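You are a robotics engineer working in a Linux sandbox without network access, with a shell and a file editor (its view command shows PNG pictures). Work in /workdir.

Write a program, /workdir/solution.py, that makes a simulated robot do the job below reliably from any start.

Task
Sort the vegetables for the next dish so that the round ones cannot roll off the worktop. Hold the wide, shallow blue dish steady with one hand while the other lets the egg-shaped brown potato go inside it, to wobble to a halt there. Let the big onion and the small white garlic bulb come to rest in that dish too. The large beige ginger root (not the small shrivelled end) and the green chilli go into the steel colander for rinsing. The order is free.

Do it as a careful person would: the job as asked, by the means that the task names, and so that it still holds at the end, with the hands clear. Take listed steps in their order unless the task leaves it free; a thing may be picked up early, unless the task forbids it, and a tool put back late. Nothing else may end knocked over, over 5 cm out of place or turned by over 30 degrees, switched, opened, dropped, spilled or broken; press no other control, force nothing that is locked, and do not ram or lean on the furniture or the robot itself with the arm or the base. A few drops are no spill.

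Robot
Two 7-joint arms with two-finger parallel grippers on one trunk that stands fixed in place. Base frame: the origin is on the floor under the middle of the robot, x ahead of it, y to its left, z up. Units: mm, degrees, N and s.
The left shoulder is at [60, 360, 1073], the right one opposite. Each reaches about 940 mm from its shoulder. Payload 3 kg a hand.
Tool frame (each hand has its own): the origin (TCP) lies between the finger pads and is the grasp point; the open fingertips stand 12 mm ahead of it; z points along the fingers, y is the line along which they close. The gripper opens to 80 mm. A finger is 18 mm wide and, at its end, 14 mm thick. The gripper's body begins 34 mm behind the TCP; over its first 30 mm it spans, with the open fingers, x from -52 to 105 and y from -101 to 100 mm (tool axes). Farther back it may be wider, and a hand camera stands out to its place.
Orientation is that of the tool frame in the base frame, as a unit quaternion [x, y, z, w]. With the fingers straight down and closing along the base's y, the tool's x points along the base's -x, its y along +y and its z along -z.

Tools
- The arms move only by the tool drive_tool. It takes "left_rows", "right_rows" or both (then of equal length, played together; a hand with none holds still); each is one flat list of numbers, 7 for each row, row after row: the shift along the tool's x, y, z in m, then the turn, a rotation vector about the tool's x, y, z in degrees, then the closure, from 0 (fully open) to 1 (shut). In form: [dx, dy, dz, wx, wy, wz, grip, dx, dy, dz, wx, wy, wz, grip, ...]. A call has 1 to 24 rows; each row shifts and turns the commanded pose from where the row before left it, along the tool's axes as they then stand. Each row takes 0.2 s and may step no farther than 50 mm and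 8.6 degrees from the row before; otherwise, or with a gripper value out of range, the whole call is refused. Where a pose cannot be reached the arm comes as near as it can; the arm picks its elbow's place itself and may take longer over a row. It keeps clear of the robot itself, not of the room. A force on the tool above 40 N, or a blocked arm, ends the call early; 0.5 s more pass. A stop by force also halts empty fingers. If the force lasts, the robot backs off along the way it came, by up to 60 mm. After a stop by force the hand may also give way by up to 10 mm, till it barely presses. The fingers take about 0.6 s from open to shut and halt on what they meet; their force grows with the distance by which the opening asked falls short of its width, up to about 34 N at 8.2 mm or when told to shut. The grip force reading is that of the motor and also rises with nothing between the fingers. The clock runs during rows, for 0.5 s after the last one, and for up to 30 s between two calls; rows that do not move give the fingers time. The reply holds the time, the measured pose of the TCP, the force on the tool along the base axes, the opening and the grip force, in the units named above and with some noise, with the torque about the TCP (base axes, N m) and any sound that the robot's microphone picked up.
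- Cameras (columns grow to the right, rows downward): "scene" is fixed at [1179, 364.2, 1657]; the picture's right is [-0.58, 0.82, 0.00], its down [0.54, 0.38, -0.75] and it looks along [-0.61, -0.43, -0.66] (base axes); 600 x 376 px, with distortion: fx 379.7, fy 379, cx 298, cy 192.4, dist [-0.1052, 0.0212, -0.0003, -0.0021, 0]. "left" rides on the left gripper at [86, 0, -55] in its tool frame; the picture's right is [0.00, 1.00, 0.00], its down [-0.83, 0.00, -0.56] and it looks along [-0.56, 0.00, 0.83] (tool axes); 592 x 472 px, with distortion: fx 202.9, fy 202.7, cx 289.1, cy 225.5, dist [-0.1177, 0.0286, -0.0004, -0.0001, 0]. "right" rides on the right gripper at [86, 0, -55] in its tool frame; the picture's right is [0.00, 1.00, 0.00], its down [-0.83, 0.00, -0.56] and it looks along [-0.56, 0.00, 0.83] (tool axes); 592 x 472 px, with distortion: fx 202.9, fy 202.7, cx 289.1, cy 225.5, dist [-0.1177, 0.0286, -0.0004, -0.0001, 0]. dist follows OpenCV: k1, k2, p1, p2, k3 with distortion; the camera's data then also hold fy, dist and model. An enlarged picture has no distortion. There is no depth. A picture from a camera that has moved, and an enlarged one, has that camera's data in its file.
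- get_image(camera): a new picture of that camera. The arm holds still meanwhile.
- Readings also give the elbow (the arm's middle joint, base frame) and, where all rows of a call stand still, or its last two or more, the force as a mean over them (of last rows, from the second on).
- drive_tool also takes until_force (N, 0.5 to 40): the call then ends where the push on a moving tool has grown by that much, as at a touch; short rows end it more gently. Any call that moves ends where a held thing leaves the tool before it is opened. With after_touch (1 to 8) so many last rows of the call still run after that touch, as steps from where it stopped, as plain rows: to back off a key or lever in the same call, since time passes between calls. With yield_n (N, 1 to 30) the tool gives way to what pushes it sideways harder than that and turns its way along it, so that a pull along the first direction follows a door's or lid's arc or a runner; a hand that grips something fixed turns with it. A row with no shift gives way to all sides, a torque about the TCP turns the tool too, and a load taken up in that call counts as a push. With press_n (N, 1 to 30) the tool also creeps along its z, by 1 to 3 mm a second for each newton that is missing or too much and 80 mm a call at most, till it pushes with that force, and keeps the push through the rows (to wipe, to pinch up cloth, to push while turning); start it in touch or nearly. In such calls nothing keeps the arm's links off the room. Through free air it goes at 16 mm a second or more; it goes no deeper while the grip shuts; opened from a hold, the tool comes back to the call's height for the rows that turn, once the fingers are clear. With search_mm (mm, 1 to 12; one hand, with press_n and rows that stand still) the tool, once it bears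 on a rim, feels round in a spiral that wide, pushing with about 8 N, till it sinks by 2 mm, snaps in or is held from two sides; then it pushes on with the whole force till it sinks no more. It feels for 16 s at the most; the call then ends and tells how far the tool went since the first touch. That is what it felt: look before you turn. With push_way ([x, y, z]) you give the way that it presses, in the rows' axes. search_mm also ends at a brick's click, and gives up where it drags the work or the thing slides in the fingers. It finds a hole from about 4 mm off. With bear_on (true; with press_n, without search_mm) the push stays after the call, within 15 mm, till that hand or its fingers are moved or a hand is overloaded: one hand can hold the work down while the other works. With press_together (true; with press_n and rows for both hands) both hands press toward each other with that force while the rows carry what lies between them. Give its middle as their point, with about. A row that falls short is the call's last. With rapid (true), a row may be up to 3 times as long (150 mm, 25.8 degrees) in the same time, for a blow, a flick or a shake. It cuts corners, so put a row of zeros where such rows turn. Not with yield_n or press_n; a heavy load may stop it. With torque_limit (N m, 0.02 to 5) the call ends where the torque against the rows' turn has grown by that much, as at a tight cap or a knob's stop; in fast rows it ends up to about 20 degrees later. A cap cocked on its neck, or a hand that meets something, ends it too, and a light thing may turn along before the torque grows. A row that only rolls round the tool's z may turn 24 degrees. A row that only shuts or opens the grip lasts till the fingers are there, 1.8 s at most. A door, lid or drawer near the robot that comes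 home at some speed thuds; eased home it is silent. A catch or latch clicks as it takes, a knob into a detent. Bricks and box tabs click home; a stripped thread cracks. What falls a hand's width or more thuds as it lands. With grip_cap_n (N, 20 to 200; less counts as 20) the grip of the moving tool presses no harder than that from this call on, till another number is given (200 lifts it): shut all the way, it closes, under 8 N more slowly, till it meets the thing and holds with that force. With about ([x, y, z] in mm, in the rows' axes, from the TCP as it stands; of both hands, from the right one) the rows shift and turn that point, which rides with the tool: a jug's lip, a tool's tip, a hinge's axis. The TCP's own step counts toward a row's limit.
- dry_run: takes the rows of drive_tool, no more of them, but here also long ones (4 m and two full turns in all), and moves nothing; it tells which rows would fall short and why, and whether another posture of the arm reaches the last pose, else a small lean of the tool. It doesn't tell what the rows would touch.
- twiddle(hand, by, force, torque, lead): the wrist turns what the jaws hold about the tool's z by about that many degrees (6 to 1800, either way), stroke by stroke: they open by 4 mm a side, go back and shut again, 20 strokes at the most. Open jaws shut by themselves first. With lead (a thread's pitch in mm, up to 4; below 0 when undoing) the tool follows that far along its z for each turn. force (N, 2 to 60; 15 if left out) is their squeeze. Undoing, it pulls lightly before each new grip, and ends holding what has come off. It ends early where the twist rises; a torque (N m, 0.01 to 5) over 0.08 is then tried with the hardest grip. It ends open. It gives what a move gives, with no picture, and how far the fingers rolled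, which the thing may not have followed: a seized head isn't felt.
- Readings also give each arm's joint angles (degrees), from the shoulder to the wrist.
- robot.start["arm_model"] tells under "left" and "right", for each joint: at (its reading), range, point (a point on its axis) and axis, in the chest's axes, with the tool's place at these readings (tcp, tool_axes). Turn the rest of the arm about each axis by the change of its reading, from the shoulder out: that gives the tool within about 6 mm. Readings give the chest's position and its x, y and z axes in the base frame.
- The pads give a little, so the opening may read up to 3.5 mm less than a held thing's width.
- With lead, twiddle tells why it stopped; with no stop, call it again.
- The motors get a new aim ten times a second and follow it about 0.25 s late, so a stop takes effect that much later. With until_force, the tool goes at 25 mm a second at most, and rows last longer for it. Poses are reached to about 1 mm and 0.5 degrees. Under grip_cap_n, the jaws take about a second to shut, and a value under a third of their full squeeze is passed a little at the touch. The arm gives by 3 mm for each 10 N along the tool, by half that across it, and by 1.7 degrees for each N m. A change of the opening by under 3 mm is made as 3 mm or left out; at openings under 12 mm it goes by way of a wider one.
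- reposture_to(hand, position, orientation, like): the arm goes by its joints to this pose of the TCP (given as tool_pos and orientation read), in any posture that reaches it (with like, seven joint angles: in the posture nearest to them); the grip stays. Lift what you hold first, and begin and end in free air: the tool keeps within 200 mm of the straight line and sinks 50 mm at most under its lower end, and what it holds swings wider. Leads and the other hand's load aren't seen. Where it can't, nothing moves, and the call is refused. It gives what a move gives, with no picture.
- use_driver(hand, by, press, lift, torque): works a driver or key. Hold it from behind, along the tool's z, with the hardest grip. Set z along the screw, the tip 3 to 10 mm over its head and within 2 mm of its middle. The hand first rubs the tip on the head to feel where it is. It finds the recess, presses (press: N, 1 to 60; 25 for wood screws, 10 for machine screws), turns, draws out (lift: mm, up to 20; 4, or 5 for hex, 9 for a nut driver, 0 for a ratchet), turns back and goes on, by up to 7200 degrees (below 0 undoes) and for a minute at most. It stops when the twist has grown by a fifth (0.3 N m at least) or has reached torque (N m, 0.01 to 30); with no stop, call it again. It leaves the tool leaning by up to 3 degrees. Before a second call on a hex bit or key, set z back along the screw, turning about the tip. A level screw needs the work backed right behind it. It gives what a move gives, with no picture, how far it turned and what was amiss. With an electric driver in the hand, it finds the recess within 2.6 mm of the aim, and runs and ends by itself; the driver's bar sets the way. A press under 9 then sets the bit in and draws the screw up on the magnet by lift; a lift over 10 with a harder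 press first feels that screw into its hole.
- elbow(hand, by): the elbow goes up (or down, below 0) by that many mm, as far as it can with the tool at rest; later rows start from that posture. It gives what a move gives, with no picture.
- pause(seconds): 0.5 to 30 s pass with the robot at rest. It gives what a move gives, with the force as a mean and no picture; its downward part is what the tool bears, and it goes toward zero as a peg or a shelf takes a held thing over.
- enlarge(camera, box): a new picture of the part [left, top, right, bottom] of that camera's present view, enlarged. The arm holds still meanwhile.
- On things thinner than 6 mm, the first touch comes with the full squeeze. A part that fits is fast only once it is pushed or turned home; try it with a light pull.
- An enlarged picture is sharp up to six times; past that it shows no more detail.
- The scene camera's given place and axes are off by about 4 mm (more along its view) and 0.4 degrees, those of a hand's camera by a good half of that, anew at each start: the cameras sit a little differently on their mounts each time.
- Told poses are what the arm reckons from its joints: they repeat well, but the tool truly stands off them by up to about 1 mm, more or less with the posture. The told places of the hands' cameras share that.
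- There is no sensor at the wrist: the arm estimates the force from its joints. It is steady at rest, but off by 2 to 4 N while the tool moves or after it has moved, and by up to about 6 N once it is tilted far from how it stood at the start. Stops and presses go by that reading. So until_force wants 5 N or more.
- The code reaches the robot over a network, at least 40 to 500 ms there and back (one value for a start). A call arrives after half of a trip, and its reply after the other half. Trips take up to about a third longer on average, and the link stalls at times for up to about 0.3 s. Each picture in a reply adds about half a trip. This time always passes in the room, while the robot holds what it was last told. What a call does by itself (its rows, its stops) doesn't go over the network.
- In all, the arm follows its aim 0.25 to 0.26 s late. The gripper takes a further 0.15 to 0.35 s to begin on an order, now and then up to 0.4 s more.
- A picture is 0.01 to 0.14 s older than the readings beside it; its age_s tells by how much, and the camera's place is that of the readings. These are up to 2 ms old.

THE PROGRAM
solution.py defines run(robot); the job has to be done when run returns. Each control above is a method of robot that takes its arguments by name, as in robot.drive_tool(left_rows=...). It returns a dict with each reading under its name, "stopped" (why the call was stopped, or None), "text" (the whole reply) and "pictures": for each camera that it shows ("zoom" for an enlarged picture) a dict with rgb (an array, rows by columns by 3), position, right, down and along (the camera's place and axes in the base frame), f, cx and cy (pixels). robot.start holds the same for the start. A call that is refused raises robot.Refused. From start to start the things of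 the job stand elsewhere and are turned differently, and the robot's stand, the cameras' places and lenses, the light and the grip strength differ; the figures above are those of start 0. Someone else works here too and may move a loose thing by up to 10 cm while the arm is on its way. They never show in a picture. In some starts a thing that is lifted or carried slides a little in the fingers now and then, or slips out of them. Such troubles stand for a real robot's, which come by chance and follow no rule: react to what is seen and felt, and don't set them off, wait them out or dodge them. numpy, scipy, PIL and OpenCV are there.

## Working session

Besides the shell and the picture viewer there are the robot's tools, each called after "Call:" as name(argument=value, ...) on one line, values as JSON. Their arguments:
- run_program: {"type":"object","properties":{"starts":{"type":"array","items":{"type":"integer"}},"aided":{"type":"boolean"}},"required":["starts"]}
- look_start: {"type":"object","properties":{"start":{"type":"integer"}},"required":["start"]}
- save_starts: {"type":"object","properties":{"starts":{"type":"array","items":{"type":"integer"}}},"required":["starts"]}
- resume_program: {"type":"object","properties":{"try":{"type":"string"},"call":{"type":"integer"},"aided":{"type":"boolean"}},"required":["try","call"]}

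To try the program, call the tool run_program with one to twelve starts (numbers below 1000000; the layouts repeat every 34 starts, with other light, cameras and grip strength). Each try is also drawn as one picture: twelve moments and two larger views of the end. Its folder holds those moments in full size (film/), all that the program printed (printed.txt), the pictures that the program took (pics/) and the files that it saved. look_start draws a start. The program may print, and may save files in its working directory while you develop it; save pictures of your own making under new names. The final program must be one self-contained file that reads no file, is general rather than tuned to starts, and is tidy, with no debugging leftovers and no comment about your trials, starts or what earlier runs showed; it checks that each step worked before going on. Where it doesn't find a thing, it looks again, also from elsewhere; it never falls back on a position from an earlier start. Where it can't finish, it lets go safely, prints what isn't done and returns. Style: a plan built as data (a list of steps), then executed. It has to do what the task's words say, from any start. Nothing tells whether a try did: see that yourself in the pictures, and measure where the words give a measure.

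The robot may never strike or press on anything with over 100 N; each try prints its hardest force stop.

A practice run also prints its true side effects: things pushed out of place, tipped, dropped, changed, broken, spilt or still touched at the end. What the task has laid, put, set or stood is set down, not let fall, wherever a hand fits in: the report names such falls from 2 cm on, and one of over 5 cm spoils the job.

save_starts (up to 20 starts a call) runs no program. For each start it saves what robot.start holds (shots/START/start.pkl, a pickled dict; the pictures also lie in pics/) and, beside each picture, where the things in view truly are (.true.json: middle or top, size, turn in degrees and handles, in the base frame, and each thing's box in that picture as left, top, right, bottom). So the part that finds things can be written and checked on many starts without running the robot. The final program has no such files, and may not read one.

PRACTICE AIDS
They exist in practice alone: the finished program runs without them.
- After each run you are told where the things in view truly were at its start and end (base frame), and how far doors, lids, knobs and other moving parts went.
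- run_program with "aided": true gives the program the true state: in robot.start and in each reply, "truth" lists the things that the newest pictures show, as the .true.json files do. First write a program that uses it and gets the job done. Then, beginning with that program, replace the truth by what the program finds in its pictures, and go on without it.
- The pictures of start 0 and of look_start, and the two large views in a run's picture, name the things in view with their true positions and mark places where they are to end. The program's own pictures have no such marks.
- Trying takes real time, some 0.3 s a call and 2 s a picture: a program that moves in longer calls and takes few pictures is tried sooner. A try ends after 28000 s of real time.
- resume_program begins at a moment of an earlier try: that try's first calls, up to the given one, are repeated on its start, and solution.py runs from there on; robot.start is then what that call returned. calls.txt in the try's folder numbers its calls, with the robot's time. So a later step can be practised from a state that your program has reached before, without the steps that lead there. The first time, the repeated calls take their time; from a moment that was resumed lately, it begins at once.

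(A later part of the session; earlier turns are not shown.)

View /workdir/view/o.png

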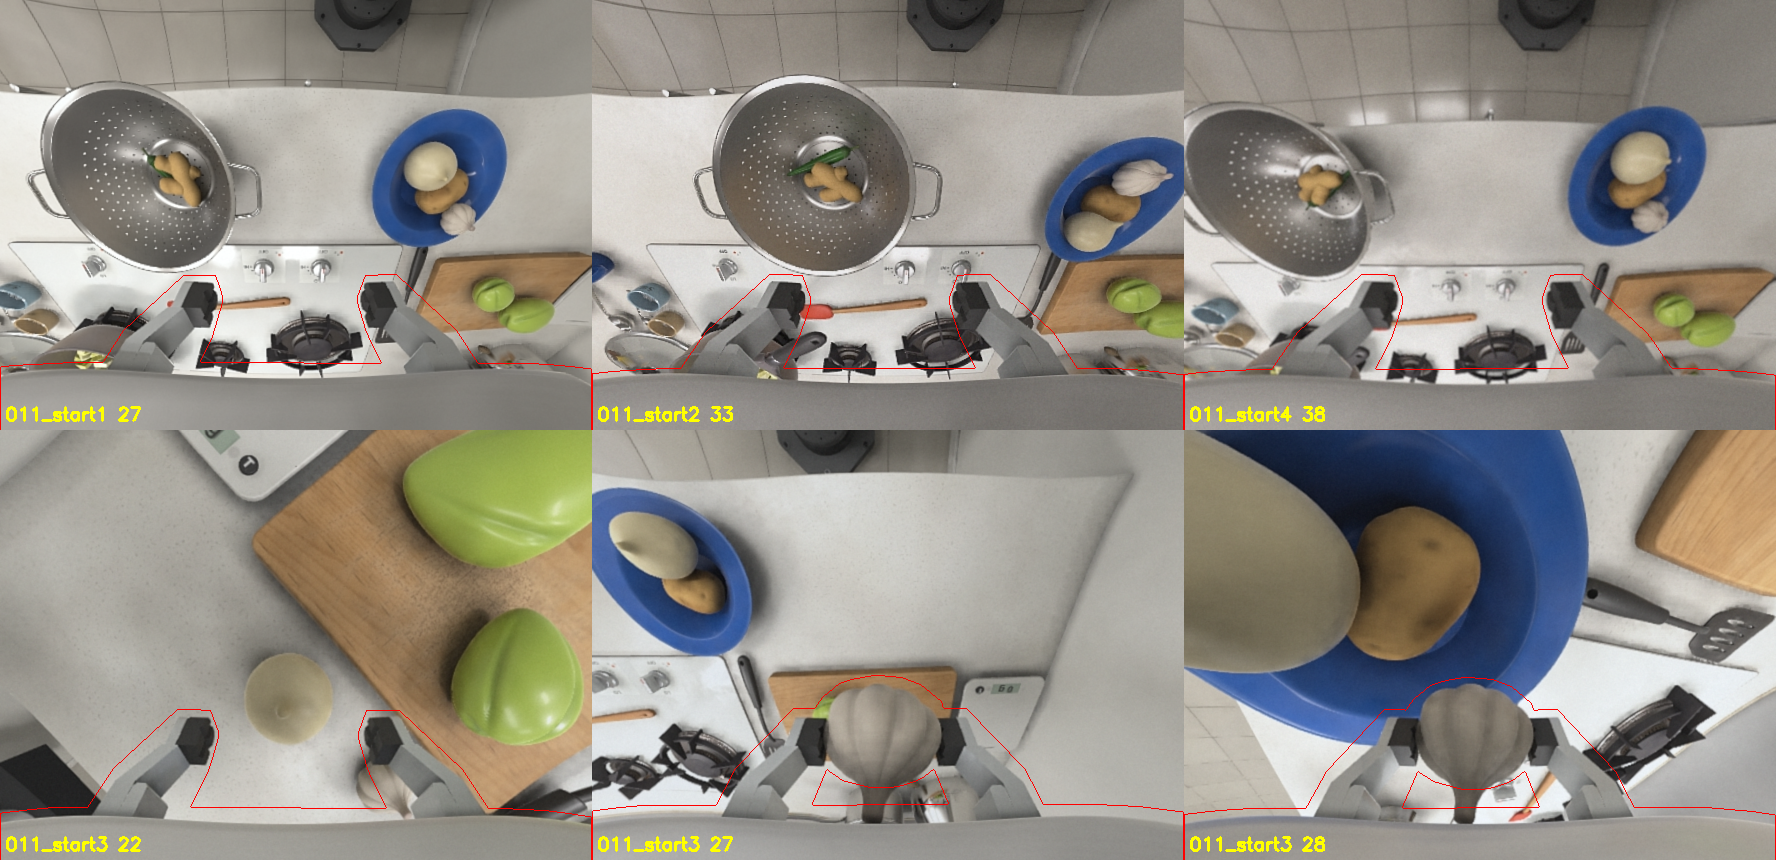

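```bash
cd /workdir && grep -B14 "isn't held" runs/011_start2/log.txt | cut -c1-150; echo; grep -B3 -A3 'truth moved ginger \[ [78]' runs/011_start4/log.txt | cut -c1-150 | head -24; echo; grep -h 'r n3  ' runs/011_start[1234]/log.txt | grep -e '-3[01]\.[0-9]\] w[123]' | cut -c1-150; grep -h -A12 'choose_grasp left (.onion' runs/011_start2/log.txt | grep '#' | tail -12 | cut -c1-150;  grep 'l n.*w7[0-9]\.[0-9] g[12]' runs/011_start[1234]/log.txt | grep -o 'start.\|w7[0-9.]*' | tr '\n' ' '
```

```text
choose_rim_hold right () [673.6 -95.  943.  -10.    0.  -30. ] open 66 cost 0.0 w None (0.0s)
  #51 t102.2 r n11  -> [ 674.   -95.4 1085.4  -10.2    0.   -30.3] w78.5 g0.0 F[0.7, -1.1, 0.7] j[6, 14, 13, 104, 30, 51, 12] el-325 
LOOK v13 right dish~[ 1.  -0.2] garlic~[ 1. -2.]
choose_rim_hold right () [674.3 -94.8 943.  -10.    0.  -30. ] open 66 cost 0.0 w None (0.0s)
  #53 t104.6 r n4  -> [ 674.3  -94.8 1013.8  -10.1   -0.   -29.9] w78.5 g0.1 F[-0.2, 0.0, 1.6] j[6, 19, 14, 108, 32, 43, 7] el-321 
LOOK v14 right dish~[ 0.2 -0.2]
choose_rim_hold right () [673.6 -94.8 943.  -10.    0.  -30. ] open 66 cost 0.0 w None (0.0s)
  #55 t106.7 r n1  -> [ 674.   -94.7 1013.8  -10.1   -0.   -29.9] w65.5 g0.0 F[-0.8, -0.6, 0.5] j[6, 19, 14, 108, 32, 43, 7] el-321 
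  #56 t110.3 r n8 {'until_force': 7.0} -> [674.1 -95.1 942.6  -9.6  -0.  -29.9] w65.5 g0.1 F[0.1, 0.2, 1.1] j[6, 25, 15, 110, 35, 36, 2] el-317 
  #57 t114.4 r n1 {'grip_cap_n': 20.0} -> [673.7 -95.4 942.4  -9.9   0.3 -29.9] w0.0 g0.2 F[1.1, -0.1, 1.3] j[6, 25, 15, 110, 35, 37, 2] el-317 
  #58 t115.7 r n3  -> [673.7 -95.4 942.4  -9.8   0.3 -29.9] w0.0 g0.0 F[1.2, 0.0, 1.2] j[6, 25, 15, 110, 35, 37, 2] el-317 
  #59 t117.2 r n1  -> [673.8 -94.5 943.2  -9.9  -0.1 -30.1] w65.9 g0.1 F[0.7, -0.1, 1.1] j[6, 25, 15, 110, 35, 36, 2] el-317 
  #60 t119.2 r n7  -> [ 674.2  -94.8 1065.2   -9.9   -0.1  -30. ] w65.9 g0.0 F[-0.8, -0.7, 1.8] j[6, 15, 14, 105, 31, 49, 10] el-324 
  #61 t120.5 r n1  -> [ 674.3  -94.6 1064.9   -9.9   -0.1  -30.1] w80.0 g0.1 F[-0.7, -1.0, 1.8] j[6, 15, 14, 105, 31, 49, 10] el-324 
Setback: the dish isn't held

LOOK v11 right ginger~[ 0.8 -2.7]
choose_grasp right ('ginger',) [ 819.6 -312.   920.   -50.     0.     0. ] open 80 cost 20.8 w 64.37093893372393 (0.1s)
  #37 t76.4 r n5  -> [ 820.2 -313.   985.8  -49.8   -0.2   -0.1] w79.9 g0.0 F[-0.5, -1.6, 1.6] j[8, 46, -8, 63, 6, 71, 51] el-330 
   truth moved ginger [ 818. -310.  914.] [ 787. -265.  914.] tilt 0
LOOK v12 right ginger~[ 1.7 -3.7]
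choose_grasp right ('ginger',) [ 789.5 -268.3  920.   -60.     0.     0. ] open 80 cost 18.3 w 64.99742261192856 (0.1s)
  #39 t79.5 r n5  -> [ 789.2 -267.9 1064.7  -60.3   -0.1    0.1] w79.9 g0.0 F[0.2, -2.0, 1.7] j[13, 37, -9, 66, 6, 77, 65] el-314 
   truth moved ginger [ 787. -265.  914.] [ 770. -239.  914.] tilt 0
LOOK v13 right ginger~[ 0.8 -3.2]
choose_grasp right ('ginger',) [ 771.7 -241.6  920.   -55.     0.     0. ] open 80 cost 20.1 w 65.06381005595422 (0.1s)
  #41 t82.0 r n3  -> [ 772.1 -241.2 1064.8  -54.9   -0.1    0.1] w79.9 g0.1 F[0.5, -0.9, 1.8] j[15, 33, -8, 72, 4, 75, 62] el-308 
--
choose_release right ('colander',) [ 697.8 -593.7  960.9  -90.     0.     0. ] open 80 cost 0.0 w None (0.0s)
  #50 t97.9 r n6  -> [ 770.9 -241.4  977.5  -59.9    0.1   -0.1] w65.1 g26.9 F[-0.9, -1.4, 0.4] j[16, 36, -8, 81, 6, 64, 66] el-303 
  #51 t102.9 r n21  -> [ 696.6 -592.8 1080.7  -90.2   -0.2   -0.1] w65.1 g27.4 F[-0.2, -0.3, 0.2] j[-3, 24, -21, 86, 9, 72, 65] el-400 
   truth moved ginger [ 770. -239.  914.] [ 697. -591. 1075.] tilt 0
LOOK v16 right colander~[1.8 1.2]
choose_release right ('colander',) [ 697.8 -593.8  960.9  -90.     0.     0. ] open 80 cost 0.0 w None (0.0s)
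  #53 t105.3 r n3  -> [ 697.3 -593.7 1080.2  -90.2    0.3    0.2] w65.1 g27.0 F[0.1, -1.5, -0.7] j[-3, 25, -21, 85, 9, 72, 65] el-401 

  #58 t110.5 r n3  -> [ 673.6 -194.7  943.7  -10.2   -0.   -30.8] w20.7 g17.9 F[-1.7, 2.2, 3.2] j[6, 21, 4, 114, 42, 42, -11] el-334 
  #71 t137.4 r n3  -> [710.7 -40.5 944.5 -10.    0.1 -30.9] w21.0 g18.7 F[0.9, 1.0, 3.2] j[9, 33, 16, 97, 30, 38, 10] el-300 
  #84 t169.2 r n3  -> [ 674.2 -179.1  944.2  -10.     0.4  -31.1] w21.6 g17.6 F[1.0, -1.7, 1.6] j[3, 21, 9, 113, 41, 42, -9] el-337 
  #96 t189.8 r n11  -> [ 689.1 -350.3 1179.5    0.     8.1   -0.1] w80.0 g0.1 F[0.2, 0.0, -0.3] j[-1, 19, 2, 75, 0, 94, 1] el-360 
  #97 t192.2 l n8  -> [ 771.3  300.9 1064.5  -90.3   30.     0.4] w80.0 g0.1 F[-0.7, 0.9, 0.2] j[13, 36, -1, 70, -29, 83, -72] el304 
  #99 t194.6 l n4  -> [ 772.7  304.4 1003.7  -89.7   30.1   -0.3] w80.0 g0.0 F[0.0, 0.6, -0.2] j[13, 38, -1, 76, -30, 75, -68] el305 
  #101 t198.7 l n8 {'until_force': 7.0} -> [772.5 304.1 940.  -89.7  30.1  -0.3] w80.0 g0.0 F[1.4, 0.5, 1.8] j[12, 41, -1, 79, -31, 69, -65] el304 
  #102 t200.8 l n1 {'grip_cap_n': 30} -> [772.5 304.  939.9 -90.   30.   -0.2] w71.2 g25.2 F[1.0, 0.1, 2.4] j[12, 41, -1, 78, -31, 70, -66] el304 
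  #103 t202.1 l n3  -> [772.5 304.  939.9 -90.   30.   -0.2] w71.2 g24.9 F[0.8, 0.1, 2.5] j[12, 41, -1, 78, -31, 70, -66] el304 
  #104 t203.6 l n4  -> [772.6 305.2 958.7 -90.   29.8  -0. ] w71.2 g25.2 F[0.6, 1.7, -3.0] j[12, 40, -1, 78, -30, 71, -66] el305 
  #105 t209.4 l n17  -> [ 702.2    4.8 1003.5  -90.     0.1   -0.1] w71.2 g25.2 F[0.2, 0.3, -3.6] j[19, 38, 14, 74, -9, 69, -56] el256 
  #106 t210.7 l n3 {'until_force': 7.0} -> [ 703.6    6.4 1000.1  -90.     0.1   -0.1] w71.2 g25.2 F[0.0, 0.8, -3.2] j[19, 38, 14, 74, -9, 69, -57] el
  #108 t214.2 l n3  -> [ 703.6    5.8 1007.6  -90.     0.1   -0.1] w71.2 g25.1 F[-0.9, 0.1, -3.1] j[19, 38, 14, 73, -9, 70, -57] el256 
  #109 t217.7 l n14  -> [ 768.6   20.4 1001.6  -45.5  -20.     0.1] w71.2 g25.4 F[0.4, 0.2, -2.5] j[19, 38, 7, 80, 4, 44, -24] el265 
start1 w72.9 start1 w72.9 start1 w72.9 start1 w72.9 start1 w72.9 start1 w72.9 start2 w71.2 start2 w71.2 start2 w71.2 start2 w71.2 start2 w71.2 start2 w71.2 start2 w71.2 start2 w71.2 start2 w71.2 start2 w71.2 start2 w71.2 start2 w71.2 start2 w71.2 start2 w71.2 start3 w71.7 start3 w71.7 start3 w71.7 start3 w71.7 start3 w71.7 start3 w71.7 start4 w71.8 start4 w71.8 start4 w71.8 start4 w71.8 start4 w71.8 start4 w71.8 
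```

```bash
cd /workdir && cat dev/build.sh && cat dev/p1_data.py && cat dev/hooks.py
```

```text
#!/bin/sh
cd /workdir
{ cat dev/p1_data.py; echo; cat dev/p2_vision.py dev/p3_plan.py dev/p4_job.py; [ "$1" = dbg ] && cat dev/hooks.py; } > solution.py
python3 -c "import ast;ast.parse(open('solution.py').read())" && wc -l solution.py
"""Sort the vegetables: the round ones into the blue dish, ginger and chilli into the colander.

The hand cameras find everything. What they see is drawn into a height map, over which the
hand's poses are chosen. Units are mm, degrees and N. A pose is (x, y, z, yaw, pitch, roll) of
the TCP in the base frame; with all angles zero the fingers point down and close along y.
"""
from contextlib import suppress
from dataclasses import dataclass, field

import cv2
import numpy as np
from scipy import ndimage
from scipy.spatial.transform import Rotation


# ---------------------------------------------------------------------------------- the plan

@dataclass(frozen=True)
class Step:
    vegetable: str
    vessel: str
    steadied: bool = False      # the other hand holds the vessel meanwhile


PLAN = [
    Step("chilli", "colander"),
    Step("ginger", "colander"),
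    Step("potato", "dish", steadied=True),
    Step("onion", "dish"),
    Step("garlic", "dish"),
]


# ------------------------------------------------------------------ what the things are like

WORKTOP = 900.0
WORK_DEPTH = (450.0, 930.0)     # the range of x in which things are looked for
LOW_CLUTTER = 932.0             # hob, knobs, board and scale all end below this height


@dataclass(frozen=True)
class Kind:
    """A vegetable. Its colours are log ratios, taken against the worktop's."""
    shape: str                  # "ball", "egg" or "flat"
    warm: tuple                 # range of red over blue
    green: tuple                # range of green over red and blue
    core: tuple                 # range of the radius of the largest circle in its outline
    length: tuple               # range of its outline's length
    waist: float                # height of its widest section
    top: float                  # height of its highest point
    grip: float                 # height of the TCP that takes it
    squeeze: float


KINDS = {
    "potato": Kind("egg", (0.33, 1.0), (0.04, 0.2), (23, 42), (62, 112), 26, 53, 29, 30),
    "onion": Kind("ball", (0.11, 0.36), (0.025, 0.12), (27, 46), (62, 100), 32, 78, 38, 30),
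    "garlic": Kind("ball", (0.03, 0.16), (-0.03, 0.028), (27, 27), (54, 54), 15, 51, 21, 25),
    "ginger": Kind("flat", (0.30, 1.0), (0.04, 0.2), (10, 23), (68, 112), 13, 28, 20, 30),
    "chilli": Kind("flat", (-0.15, 0.45), (0.17, 1.5), (5, 14), (75, 140), 10, 22, 17, 20),
}

# The vessels' inner faces as (radius, height), from the middle to the rim.
PROFILES = {
    "dish": np.array([(0, 905), (47, 905), (80, 940), (115, 945)], float),
    "colander": np.array([(0, 915), (55, 915), (71, 926), (82, 939), (92, 954), (99, 969),
                          (104.5, 984), (108.5, 998), (111, 1012), (112, 1025), (120, 1025)], float),
}
HANDLE_REACH, HANDLE_HALF_WIDTH = 151.0, 36.0
SPREAD = {"dish": 64, "colander": 0}        # how far from the middle a vegetable may be let go

# How the dish is pinched by its rim, the hand leaning outward to leave room for the other.
RIM_RADIUS, RIM_HEIGHT, RIM_LEAN, RIM_OPENING, RIM_SQUEEZE = 96.0, 943.0, 30.0, 66.0, 20.0
RIM_WIDTHS = (10.0, 40.0)


# -------------------------------------------------------------------- what the robot is like

SIDES = {"left": 1, "right": -1}
OTHER = {"left": "right", "right": "left"}
FULL_OPENING = 80.0
SHOULDER = np.array([60.0, 360.0, 1073.0])
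UPPER_ARM, FOREARM, WRIST_OFFSET, HAND_LENGTH = 326.6, 392.8, 88.0, 207.0

# Where each hand waits (the first pose), and from where it looks over the worktop.
LOOKOUTS = {
    "left": [(690, 250, 1170, 0, 8, 0), (690, 60, 1130, 0, 0, 0), (720, 370, 1110, 0, 0, 0),
             (620, 220, 1220, 0, 8, 0)],
    "right": [(690, -350, 1180, 0, 8, 0), (690, -170, 1130, 0, 0, 0), (680, -600, 1180, 0, 5, 0),
              (620, -300, 1230, 0, 8, 0)],
}

# The top and outer edges of a fully open finger pad, along the hand camera's own axes.
PAD_OUTLINE = np.array([(36.5, 25.8, 91.4), (46.6, 26.1, 91.4), (53.1, 38.0, 91.4), (47.4, 48.6, 91.4)])


def block(xs, ys, zs, spacing=5.0, far_xs=None):
    """Points on the faces of a block whose extent in x may taper to far_xs."""
    counts = [int(np.ceil(abs(b - a) / spacing)) + 1 for a, b in (far_xs or xs, ys, zs)]
    unit = np.stack(np.meshgrid(*[np.linspace(0, 1, n) for n in counts]), -1).reshape(-1, 3)
    u, v, w = unit[((unit == 0) | (unit == 1)).any(1)].T
    low, high = np.outer(xs, 1 - w) + np.outer(far_xs or xs, w)
    return np.column_stack([low + u * (high - low), np.interp(v, (0, 1), ys), np.interp(w, (0, 1), zs)])


# The hand in its tool frame: the finger on the side of +y when shut, and all that is rigid.
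FINGER = np.vstack([block((-9, 9), (0, 14), (12, -8), 4.5), block((-10, 10), (4, 20), (-8, -20)),
                    block((-11, 11), (6, 26), (-20, -34))])
BODY = np.vstack([
    block((-17, 17), (-101, 101), (-34, -64), 6, far_xs=(-26, 26)),      # palm
    block((-26, 26), (-102, 102), (-64, -100), 9, far_xs=(-32, 32)),
    block((-52, -30), (-18, 18), (-37, -80), 7),                         # box on its back
    block((78, 100), (-12, 12), (-47, -60), 6, far_xs=(76, 106)),        # camera
    block((30, 106), (-12, 12), (-60, -100), 9),
    block((-36, 36), (-92, 92), (-105, -160), 14),                       # wrist
    block((-48, 48), (-48, 48), (-105, -290), 16),
])


class Setback(Exception):
    """A step didn't work, and may be tried again."""


def rotation(angles):
    """The tool's axes, as columns, for one or many (yaw, pitch, roll)."""
    turns = np.asarray(angles, float) * (1, 1, -1)
    return Rotation.from_euler("ZYX", turns, degrees=True).as_matrix() @ np.diag([-1.0, 1.0, -1.0])


def to_base(pose, points):
    return points @ rotation(pose[3:]).T + pose[:3]


def to_tool(pose, points):
    return (points - pose[:3]) @ rotation(pose[3:])


def fingers(opening):
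    finger = FINGER + (0, opening / 2, 0)
    return np.vstack([finger, finger * (1, -1, 1)])


def hand_points(opening):
    return np.vstack([fingers(opening), BODY])


def heading(degrees):
    """Level unit vectors in the given directions."""
    angle = np.radians(degrees)
    return np.stack([np.cos(angle), np.sin(angle), np.zeros_like(angle)], -1)


def unit(vectors):
    return vectors / np.linalg.norm(vectors, axis=-1, keepdims=True)


def wrapped(degrees):
    return (degrees + 180) % 360 - 180


def level_gap(a, b):
    """The distance between points, seen from above."""
    return np.hypot(a[..., 0] - b[..., 0], a[..., 1] - b[..., 1])


def lattice(*axes):
    return np.stack(np.meshgrid(*axes, indexing="ij"), -1).astype(float)




# ---- development hooks
import pickle as _pk, time as _time
np.set_printoptions(precision=1, suppress=True, linewidth=220)
_TN={'potato':'potato','onion':'onion','garlic':'garlic bulb','ginger':'ginger root','chilli':'chilli','dish':'serving dish','colander':'colander'}
import builtins as _b
def print(*a):
    with open('log.txt','a') as f: _b.print(*a,file=f)
    if str(a[0]).startswith(('Setback','Not done','All the','wall')): _b.print(*a)
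class _Spy:
    def __init__(s,r): s.r=r; s.start=r.start; s.Refused=r.Refused; s.truth={}; s.n=0; s.calls=0; s.elbow=-1e9; s.last={n:np.array(t['centre']) for n,m in _TN.items() for t in r.start.get('truth',[]) if t['name']==m}
    def drive_tool(s,**k):
        r=s.r.drive_tool(**k); s.calls+=1; h='left' if 'left_rows' in k else 'right'
        s.elbow=max(s.elbow,r['left_elbow'][1])
        o={a:b for a,b in k.items() if 'rows' not in a}
        print(f"  #{s.calls} t{r['t']} {h[0]} n{len(k[h+'_rows'])//7} {o or ''} -> {_JOB[0].hands[h].pose_of(r)} w{r[h+'_width']} g{r[h+'_grip_force']} F{r[h+'_ft_force']} j{[round(v) for v in r[h+'_joint angles']]} el{round(r[h+'_elbow'][1])}", ('STOP '+r['stopped'][:150]) if r['stopped'] else '', *[l for l in r['text'].split('\n') if 'sound' in l.lower() or 'heard' in l.lower()])
        return r
    def get_image(s,**k):
        r=s.r.get_image(**k); s.calls+=1; s.truth={t['name']:t for t in r.get('truth',[])}
        for n,m in _TN.items():
            if m in s.truth:
                c=np.array(s.truth[m]['centre'])
                if n in s.last and np.linalg.norm(c-s.last[n])>4: print('   truth moved',n,s.last[n],c,'tilt',s.truth[m]['tilt'])
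                s.last[n]=c
        return r
    def __getattr__(s,n):
        def f(**k): s.calls+=1; return getattr(s.r,n)(**k)
        return f
def _pose_of(self,r):
    old=self.readings; self.readings=r; p=self.pose; self.readings=old; return p
Hand.pose_of=_pose_of
_JOB=[]; _T0=_time.time()
_init=Job.__init__
def _jinit(self,robot): _JOB.append(self); _init(self,robot)
Job.__init__=_jinit
_vinit=View.__init__
def _view(self,picture,error,parts):
    spy=_JOB[0].robot; spy.n+=1
    _pk.dump((picture,error,parts,spy.truth,{k:(v.centre,v.handles) for k,v in _JOB[0].scene.vessels.items()}),open(f'v{spy.n:02d}.pkl','wb')); _vinit(self,picture,error,parts)
View.__init__=_view
_look=Job.look
def _jlook(self,hand):
    shown=_look(self,hand); out=[]
    for n in sorted(shown):
        t=self.scene.vessels.get(n) or self.scene.vegetables.get(n)
        if t is None: continue
        tr=self.robot.truth.get(_TN[n])
        out.append(f"{n}{'@'+t.vessel[:3] if getattr(t,'vessel',None) else ''}"+(f"~{(t.centre-tr['centre'])[:2]}" if tr else f"{t.centre[:2].round()}"))
    print(f'LOOK v{self.robot.n:02d} {hand.side}',*out); return shown
Job.look=_jlook
def _wrap(n):
    f=globals()[n]
    def g(*a):
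        t=_time.time(); c=f(*a); print(f'{n} {a[2].side} {a[3:]} {c.pose} open {c.opening:.0f} cost {c.cost:.1f} w {c.width} ({_time.time()-t:.1f}s)'); return c
    globals()[n]=g
for _n in ('choose_grasp','choose_release','choose_rim_hold'): _wrap(_n)
_perform=Job.perform
def _jperform(self,step): print('==',step); _perform(self,step)
Job.perform=_jperform
_run=run
def run(robot):
    spy=_Spy(robot); _run(spy); s=_JOB[0].scene; print('wall',s.wall,'board',s.board,'max elbow',spy.elbow,'calls',spy.calls,'pics',spy.n,'real',round(_time.time()-_T0))
```

```bash
cd /workdir && cat dev/p2_vision.py
```

```text
# ------------------------------------------------------------------------------------ seeing

LIGHT, WARM, GREEN = range(3)
CHANNELS = np.array([(1 / 3, 1 / 3, 1 / 3), (1, 0, -1), (-0.5, 1, -0.5)], np.float32)


@dataclass
class Vessel:
    centre: np.ndarray          # the middle of its rim
    handles: float = None       # the direction of its handles, if it has any


@dataclass
class Vegetable:
    centre: np.ndarray          # the middle of its widest section
    spots: np.ndarray           # that section, as (x, y) from the centre
    bulge: np.ndarray           # its thickness at each spot, from 0 at the edge to 1
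    vessel: str = None          # the vessel that it lies in

    def surface(self, rise):
        """Its upper face, or its lower one if rise is negative."""
        return self.centre + np.column_stack([self.spots, rise * self.bulge])


def to_pixels(picture, seen):
    """Column and row of points that are given along the camera's own axes."""
    x, y = (seen[..., i] / np.maximum(seen[..., 2], 1.0) for i in (0, 1))
    k1, k2, p1, p2, k3 = picture["dist"]
    r2 = x * x + y * y
    gain = 1 + r2 * (k1 + r2 * (k2 + r2 * k3))
    column = picture["f"] * (x * gain + 2 * p1 * x * y + p2 * (r2 + 2 * x * x)) + picture["cx"]
    row = picture["fy"] * (y * gain + 2 * p2 * x * y + p1 * (r2 + 2 * y * y)) + picture["cy"]
    return np.clip(np.stack([column, row], -1) - 0.5, -1e4, 1e4)


def read_off(image, pixels):
    """The image's values at these pixels; NaN outside it."""
    places = pixels[..., ::-1].reshape(-1, 2).T
    return ndimage.map_coordinates(image, places, order=1, cval=np.nan).reshape(pixels.shape[:-1])


def climb(score, start, spans):
    """The best point near start, searched in ever finer lattices, and its score."""
    for span in spans:
        points = start + lattice(*[np.linspace(-s, s, 9 if s else 1) for s in span]).reshape(-1, 3)
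        scores = score(points)
        start = points[scores.argmax()]
    return start, scores.max()


def mount_error(picture):
    """How far a hand camera sits off its told place, from where it sees the open pads."""
    shade = np.sqrt(cv2.GaussianBlur(picture["rgb"].mean(-1), (0, 0), 0.8))
    sides = np.diff(PAD_OUTLINE, axis=0)
    edge = PAD_OUTLINE[:-1] + np.linspace(0.2, 0.8, 8)[:, None, None] * sides
    outward = 0.7 * unit(np.cross(sides, (0, 0, 1)))
    outside, inside = (np.vstack([p.reshape(-1, 3), p.reshape(-1, 3) * (-1, 1, 1)])
                       for p in (edge + outward, edge - outward))

    def contrast(errors):
        light, dark = (read_off(shade, to_pixels(picture, p - errors[:, None])) for p in (outside, inside))
        return np.tanh((light - dark) / 4).mean(1)

    errors = lattice(np.arange(-6, 6.1, 0.8), np.arange(-6, 6.1, 0.8), np.arange(-9, 9.1, 1.8)).reshape(-1, 3)
    error, match = climb(contrast, errors[contrast(errors).argmax()], [(0.8, 0.8, 1.6)])
    return error if match > 0.35 else np.zeros(3)


class View:
    """A hand camera's picture, from which colours are read at points of the room."""

    def __init__(self, picture, error, own_parts):
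        self.picture = picture
        self.axes = np.array([picture["right"], picture["down"], picture["along"]])
        self.origin = picture["position"] + error @ self.axes
        rgb = cv2.GaussianBlur(picture["rgb"].astype(np.float32), (0, 0), 1.0)
        colours = np.log(rgb + 8) @ CHANNELS.T
        hidden = np.zeros(rgb.shape[:2], np.uint8)
        for part in own_parts:
            cv2.fillConvexPoly(hidden, cv2.convexHull(self.pixels(part).round().astype(np.int32)), 1)
        colours[cv2.dilate(hidden, np.ones((7, 7), np.uint8)) > 0] = np.nan
        self.colours = colours - self.worktop_colour(colours, rgb.max(-1))

    def worktop_colour(self, colours, brightest):
        pixels = self.pixels(self.plane(WORKTOP, 6.0, front=WORK_DEPTH[0] + 100))
        found = np.stack([read_off(colours[..., c], pixels) for c in range(3)], -1)
        plain = (abs(found[..., WARM]) < 0.3) & (abs(found[..., GREEN]) < 0.08)
        unclipped = plain & (read_off(brightest, pixels) < 250)
        found = found[unclipped if unclipped.sum() > 50 else plain]
        if len(found) == 0:
            return np.array([5.3, 0.07, 0.01], np.float32)
        return np.median(found[found[:, LIGHT] >= np.percentile(found[:, LIGHT], 40)], 0)

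    def pixels(self, points):
        return to_pixels(self.picture, (points - self.origin) @ self.axes.T)

    def colour(self, points, channel):
        return read_off(self.colours[..., channel], self.pixels(points))

    def plane(self, height, spacing, front=WORK_DEPTH[0]):
        """A level lattice over the part of the worktop that lies under the camera."""
        reach = np.clip(1.3 * (self.origin[2] - height), 250, 480)
        xs = np.arange(front, WORK_DEPTH[1], spacing)
        ys = np.round(self.origin[1]) + np.arange(-reach, reach, spacing)
        return lattice(xs, ys, [height])[:, :, 0]

    def slid_to(self, points, height):
        """The points moved along their lines of sight to another height."""
        rays = points - self.origin
        return self.origin + rays * ((height - self.origin[2]) / rays[..., 2:])

    def slant(self, points):
        return level_gap(points, self.origin) / (self.origin[2] - points[..., 2])

    def ring_steps(self, centres, spokes, radius, gap, channel):
        """By how much a colour rises outward across rings, at each spoke."""
        inner, outer = (self.colour(centres[:, None] + spokes * r, channel) for r in (radius - gap, radius + gap))
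        return outer - inner


def ring_mean(values, least):
    """The mean round each ring, lowered where less than the share least of it is in view."""
    seen = np.isfinite(values).sum(-1)
    return np.nansum(values, -1) / np.maximum(seen, least * values.shape[-1])


def find_dish(view):
    spokes = heading(np.arange(0, 360, 5))

    def rim(centres, gap=1.5, every=1):
        return ring_mean(np.tanh(view.ring_steps(centres, spokes[::every], 114.0, gap, WARM)), 0.5)

    centres = view.plane(944.0, 8.0).reshape(-1, 3)
    centre, _ = climb(lambda c: rim(c, 4), centres[rim(centres, 8, 3).argmax()], [(10, 10, 0)])
    centre, _ = climb(rim, centre, [(4, 4, 0), (1, 1, 0)])
    return Vessel(centre) if rim(centre[None], 4)[0] > 0.45 else None


def find_colander(view):
    spokes = heading(np.arange(0, 360, 3))

    def bowl(centres, gap=6, every=1):
        steps = view.ring_steps(centres, spokes[::every], 115.0, gap, LIGHT)
        grey = abs(view.colour(centres[:, None] + 105 * spokes[::every], WARM)) < 0.15
        return ring_mean(np.tanh(steps / 0.2) * grey, 0.45)

    def rim(centres):
        inner = np.tanh(view.ring_steps(centres, spokes, 112.0, 1.5, LIGHT) / 0.2)
        outer = np.tanh(view.ring_steps(centres, spokes, 119.5, 1.0, LIGHT) / 0.2)
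        return ring_mean(inner + abs(outer), 0.45)

    centres = view.plane(1022.0, 7.0).reshape(-1, 3)
    centre, match = climb(bowl, centres[bowl(centres, 9, 4).argmax()], [(8, 8, 0)])
    centre, sharpness = climb(rim, centre, [(5, 5, 0), (1, 1, 0)])
    if match < 0.6 or sharpness < 0.45:
        return None
    return Vessel(centre, find_handles(view, centre))


def find_handles(view, centre):
    """The direction in which thin wires stand out from the rim; None if there are none in view."""
    ways = np.arange(0, 360, 2.0)
    out, aside = heading(ways)[:, None], heading(ways + 90)[:, None]
    along = np.linspace(0, 1, 8)[:, None]
    wires = [(146 * out + (40 * along - 20) * aside, out)]
    wires += [((122 + 16 * along) * out + side * (32 - 2 * along) * aside, aside) for side in (-1, 1)]
    ridges = []
    for wire, across in wires:
        cuts = np.stack([view.colour(centre + wire + shift * across, LIGHT) for shift in (-5, -2, 0, 2, 5)])
        ridges.append(np.tanh((np.minimum(cuts[0], cuts[-1]) - cuts[1:-1].min(0)) / 0.1))
    both = np.hstack(ridges).reshape(2, len(ways) // 2, -1)
    scores = ring_mean(np.hstack(both), 0.5)
    return ways[scores.argmax()] if scores.max() > 0.3 else None


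def coloured(view, points, warm, green):
    warmth, greenness = view.colour(points, WARM), view.colour(points, GREEN)
    return (warm[0] < warmth) & (warmth < warm[1]) & (green[0] < greenness) & (greenness < green[1])


def depth_in(mask):
    return cv2.distanceTransform(mask.astype(np.uint8), cv2.DIST_L2, cv2.DIST_MASK_PRECISE)


def patches(mask, neck):
    """The parts of a mask that hang together by more than a neck of that radius."""
    cores, _ = ndimage.label(depth_in(mask) > neck)
    pad = int(2 * neck) + 4
    for label, box in enumerate(ndimage.find_objects(cores), 1):
        window = tuple(slice(max(s.start - pad, 0), s.stop + pad) for s in box)
        yield window, mask[window] & (depth_in(cores[window] != label) <= 1.4 * neck + 2)


def section_of(view, kind, points, mask):
    """The widest section of a vegetable, whose flanks widen its outline in a slanted view."""
    slant = np.arccos(-unit(points - view.origin)[..., 2:])
    flank = np.tan(slant / 2) * (0, 0, kind.waist)
    section = mask.copy()
    for shifted in (points + flank, points - flank):
        cells = view.slid_to(shifted, points[0, 0, 2]) - points[0, 0]
        section &= read_off(mask.astype(float), cells[..., 1::-1]) > 0.5
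    return section


def vegetable_with(points, section):
    centre = points[section].mean(0)
    depth = depth_in(np.pad(section, 1))[1:-1, 1:-1][section]
    return Vegetable(centre, (points[section] - centre)[:, :2], np.sqrt(1 - (1 - depth / depth.max()) ** 2))


def vegetable_at(centre, surface, vessel_name):
    """The vegetable that has these points on its surface."""
    points = centre + lattice(*[np.arange(-80, 81)] * 2, [0])[:, :, 0]
    section = np.zeros(points.shape[:2], np.uint8)
    cv2.fillConvexPoly(section, cv2.convexHull((surface - points[0, 0])[:, 1::-1].round().astype(np.int32)), 1)
    seen = vegetable_with(points, section > 0)
    seen.vessel = vessel_name
    return seen


def find_by_outline(view, kind):
    """All whole patches of this vegetable's colour and shape, the largest first."""
    points = view.plane(WORKTOP + kind.waist, 1.0)
    mask = coloured(view, points, kind.warm, kind.green)
    if kind.warm[0] > 0.25:
        mask &= ~wooden(view, points)
    mask = ndimage.binary_fill_holes(ndimage.binary_closing(mask, iterations=2))
    in_view = depth_in(np.pad(np.isfinite(view.colour(points, LIGHT)), 1))[1:-1, 1:-1] > 4
    found = []
    for window, patch in patches(mask, 0.55 * kind.core[0]):
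        section = section_of(view, kind, points[window], patch)
        core = depth_in(np.pad(section, 1)).max()
        if kind.core[0] <= core <= kind.core[1] and in_view[window][patch].all():
            seen = vegetable_with(points[window], section)
            length = np.ptp(seen.spots @ heading(np.arange(0, 180, 10))[:, :2].T, axis=0).max()
            plump = patch.sum() / cv2.contourArea(cv2.convexHull(np.argwhere(patch)))
            if kind.length[0] <= length <= kind.length[1] and (plump > 0.92 or kind.shape == "flat"):
                found.append(seen)
    return sorted(found, key=lambda seen: -len(seen.spots))


def broad_parts(mask, radius):
    """What is left of a mask without its parts that are thinner than twice the radius."""
    return mask & (depth_in(depth_in(mask) <= radius) <= 1.4 * radius + 2)


def wooden(view, points):
    """Where the picture shows the board, whose wood is redder than potato and ginger."""
    warmth, greenness = (ndimage.uniform_filter(np.nan_to_num(view.colour(points, c)), 7) for c in (WARM, GREEN))
    spacing = points[1, 0, 0] - points[0, 0, 0]
    return broad_parts((warmth > 0.3) & (greenness < 0.11 * warmth), 11 / spacing)


def find_garlic(view, kind):
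    """White on white, the garlic is found as a ball that is a little warmer than its ground."""
    radius, turns = kind.core[0], heading(np.arange(0, 360, 10))

    def spokes(centres):
        sight = unit(centres - view.origin)
        first = unit(np.cross(sight, (1, 0, 0)))
        return turns[:, :1] * first[:, None] + turns[:, 1:2] * np.cross(sight, first)[:, None]

    def outline(centres, gap):
        rays = spokes(centres)
        inside = np.hstack([centres[:, None] + share * radius * rays[:, ::2] for share in (0.3, 0.65)])
        edge = ring_mean(np.tanh(-view.ring_steps(centres, rays, radius, gap, WARM) / 0.06), 1.0)
        return edge * coloured(view, inside, kind.warm, kind.green).mean(1)

    def lone_bulb(centres):
        around = centres[:, None] + 1.6 * radius * spokes(centres)
        return outline(centres, 6) * (1 - coloured(view, around, (0.04, kind.warm[1]), kind.green).mean(1))

    centres = view.plane(WORKTOP + kind.waist, 4.0).reshape(-1, 3)
    centres = centres[coloured(view, centres, kind.warm, kind.green)]
    if len(centres) == 0:
        return []
    centre, match = climb(lone_bulb, centres[lone_bulb(centres).argmax()], [(4, 4, 0)])
    centre, _ = climb(lambda c: outline(c, 2.5), centre, [(4, 4, 0), (1, 1, 0)])
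    points = centre + lattice(*[np.arange(-radius, radius + 1)] * 2, [0])[:, :, 0]
    return [vegetable_with(points, level_gap(points, centre) <= radius)] if match > 0.4 else []


def find_vegetables(view, name, vessels):
    """All that look like this vegetable, at the height at which they rest."""
    kind = KINDS[name]
    found = (find_garlic if name == "garlic" else find_by_outline)(view, kind)
    for seen in found:
        for vessel_name, vessel in vessels.items():
            profile = PROFILES[vessel_name]
            at_rim = view.slid_to(seen.centre, max(profile[-1, 1], seen.centre[2]))
            if level_gap(at_rim, vessel.centre) < profile[-1, 0] - 8:
                seen.vessel = vessel_name
                for _ in range(3):
                    underside = seen.surface(-kind.waist)
                    sunk = np.interp(level_gap(underside, vessel.centre), *profile.T) - underside[:, 2]
                    seen.centre = view.slid_to(seen.centre, seen.centre[2] + 0.7 * sunk.max())
    return [seen for seen in found if view.slant(seen.centre) < 1.35]


def find_board(view):
    """The x of the board's front edge, behind which the worktop is cluttered; or None."""
    points = view.plane(WORKTOP + 22, 2.0)
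    wood = points[wooden(view, points) & wooden(view, points - (0, 0, 22))]
    return np.percentile(wood[:, 0], 1) if len(wood) > 1000 else None


def find_chayotes(view):
    """Points on top of the big green fruit that aren't part of the job."""
    points = view.plane(WORKTOP + 55, 2.0)
    low, high = (coloured(view, points + (0, 0, rise), (0.35, 1.0), (0.22, 1.0)) for rise in (-12, 12))
    return points[broad_parts(low & high, 7) & (view.slant(points) < 1)] + (0, 0, 31)


def find_wall(view):
    """The y of the dark seam along which the worktop meets the side wall, or None."""
    ys = view.origin[1] + np.arange(120, 480, 2.0)
    light = view.colour(lattice(np.arange(620, 800, 6.0), ys, [WORKTOP])[:, :, 0], LIGHT)
    seam = np.nan_to_num(np.minimum(light[:, :-16], light[:, 16:]) - light[:, 8:-8])
    depth = np.percentile(seam, 30, axis=0)
    return ys[8 + depth.argmax()] if depth.max() > 0.02 else None
```

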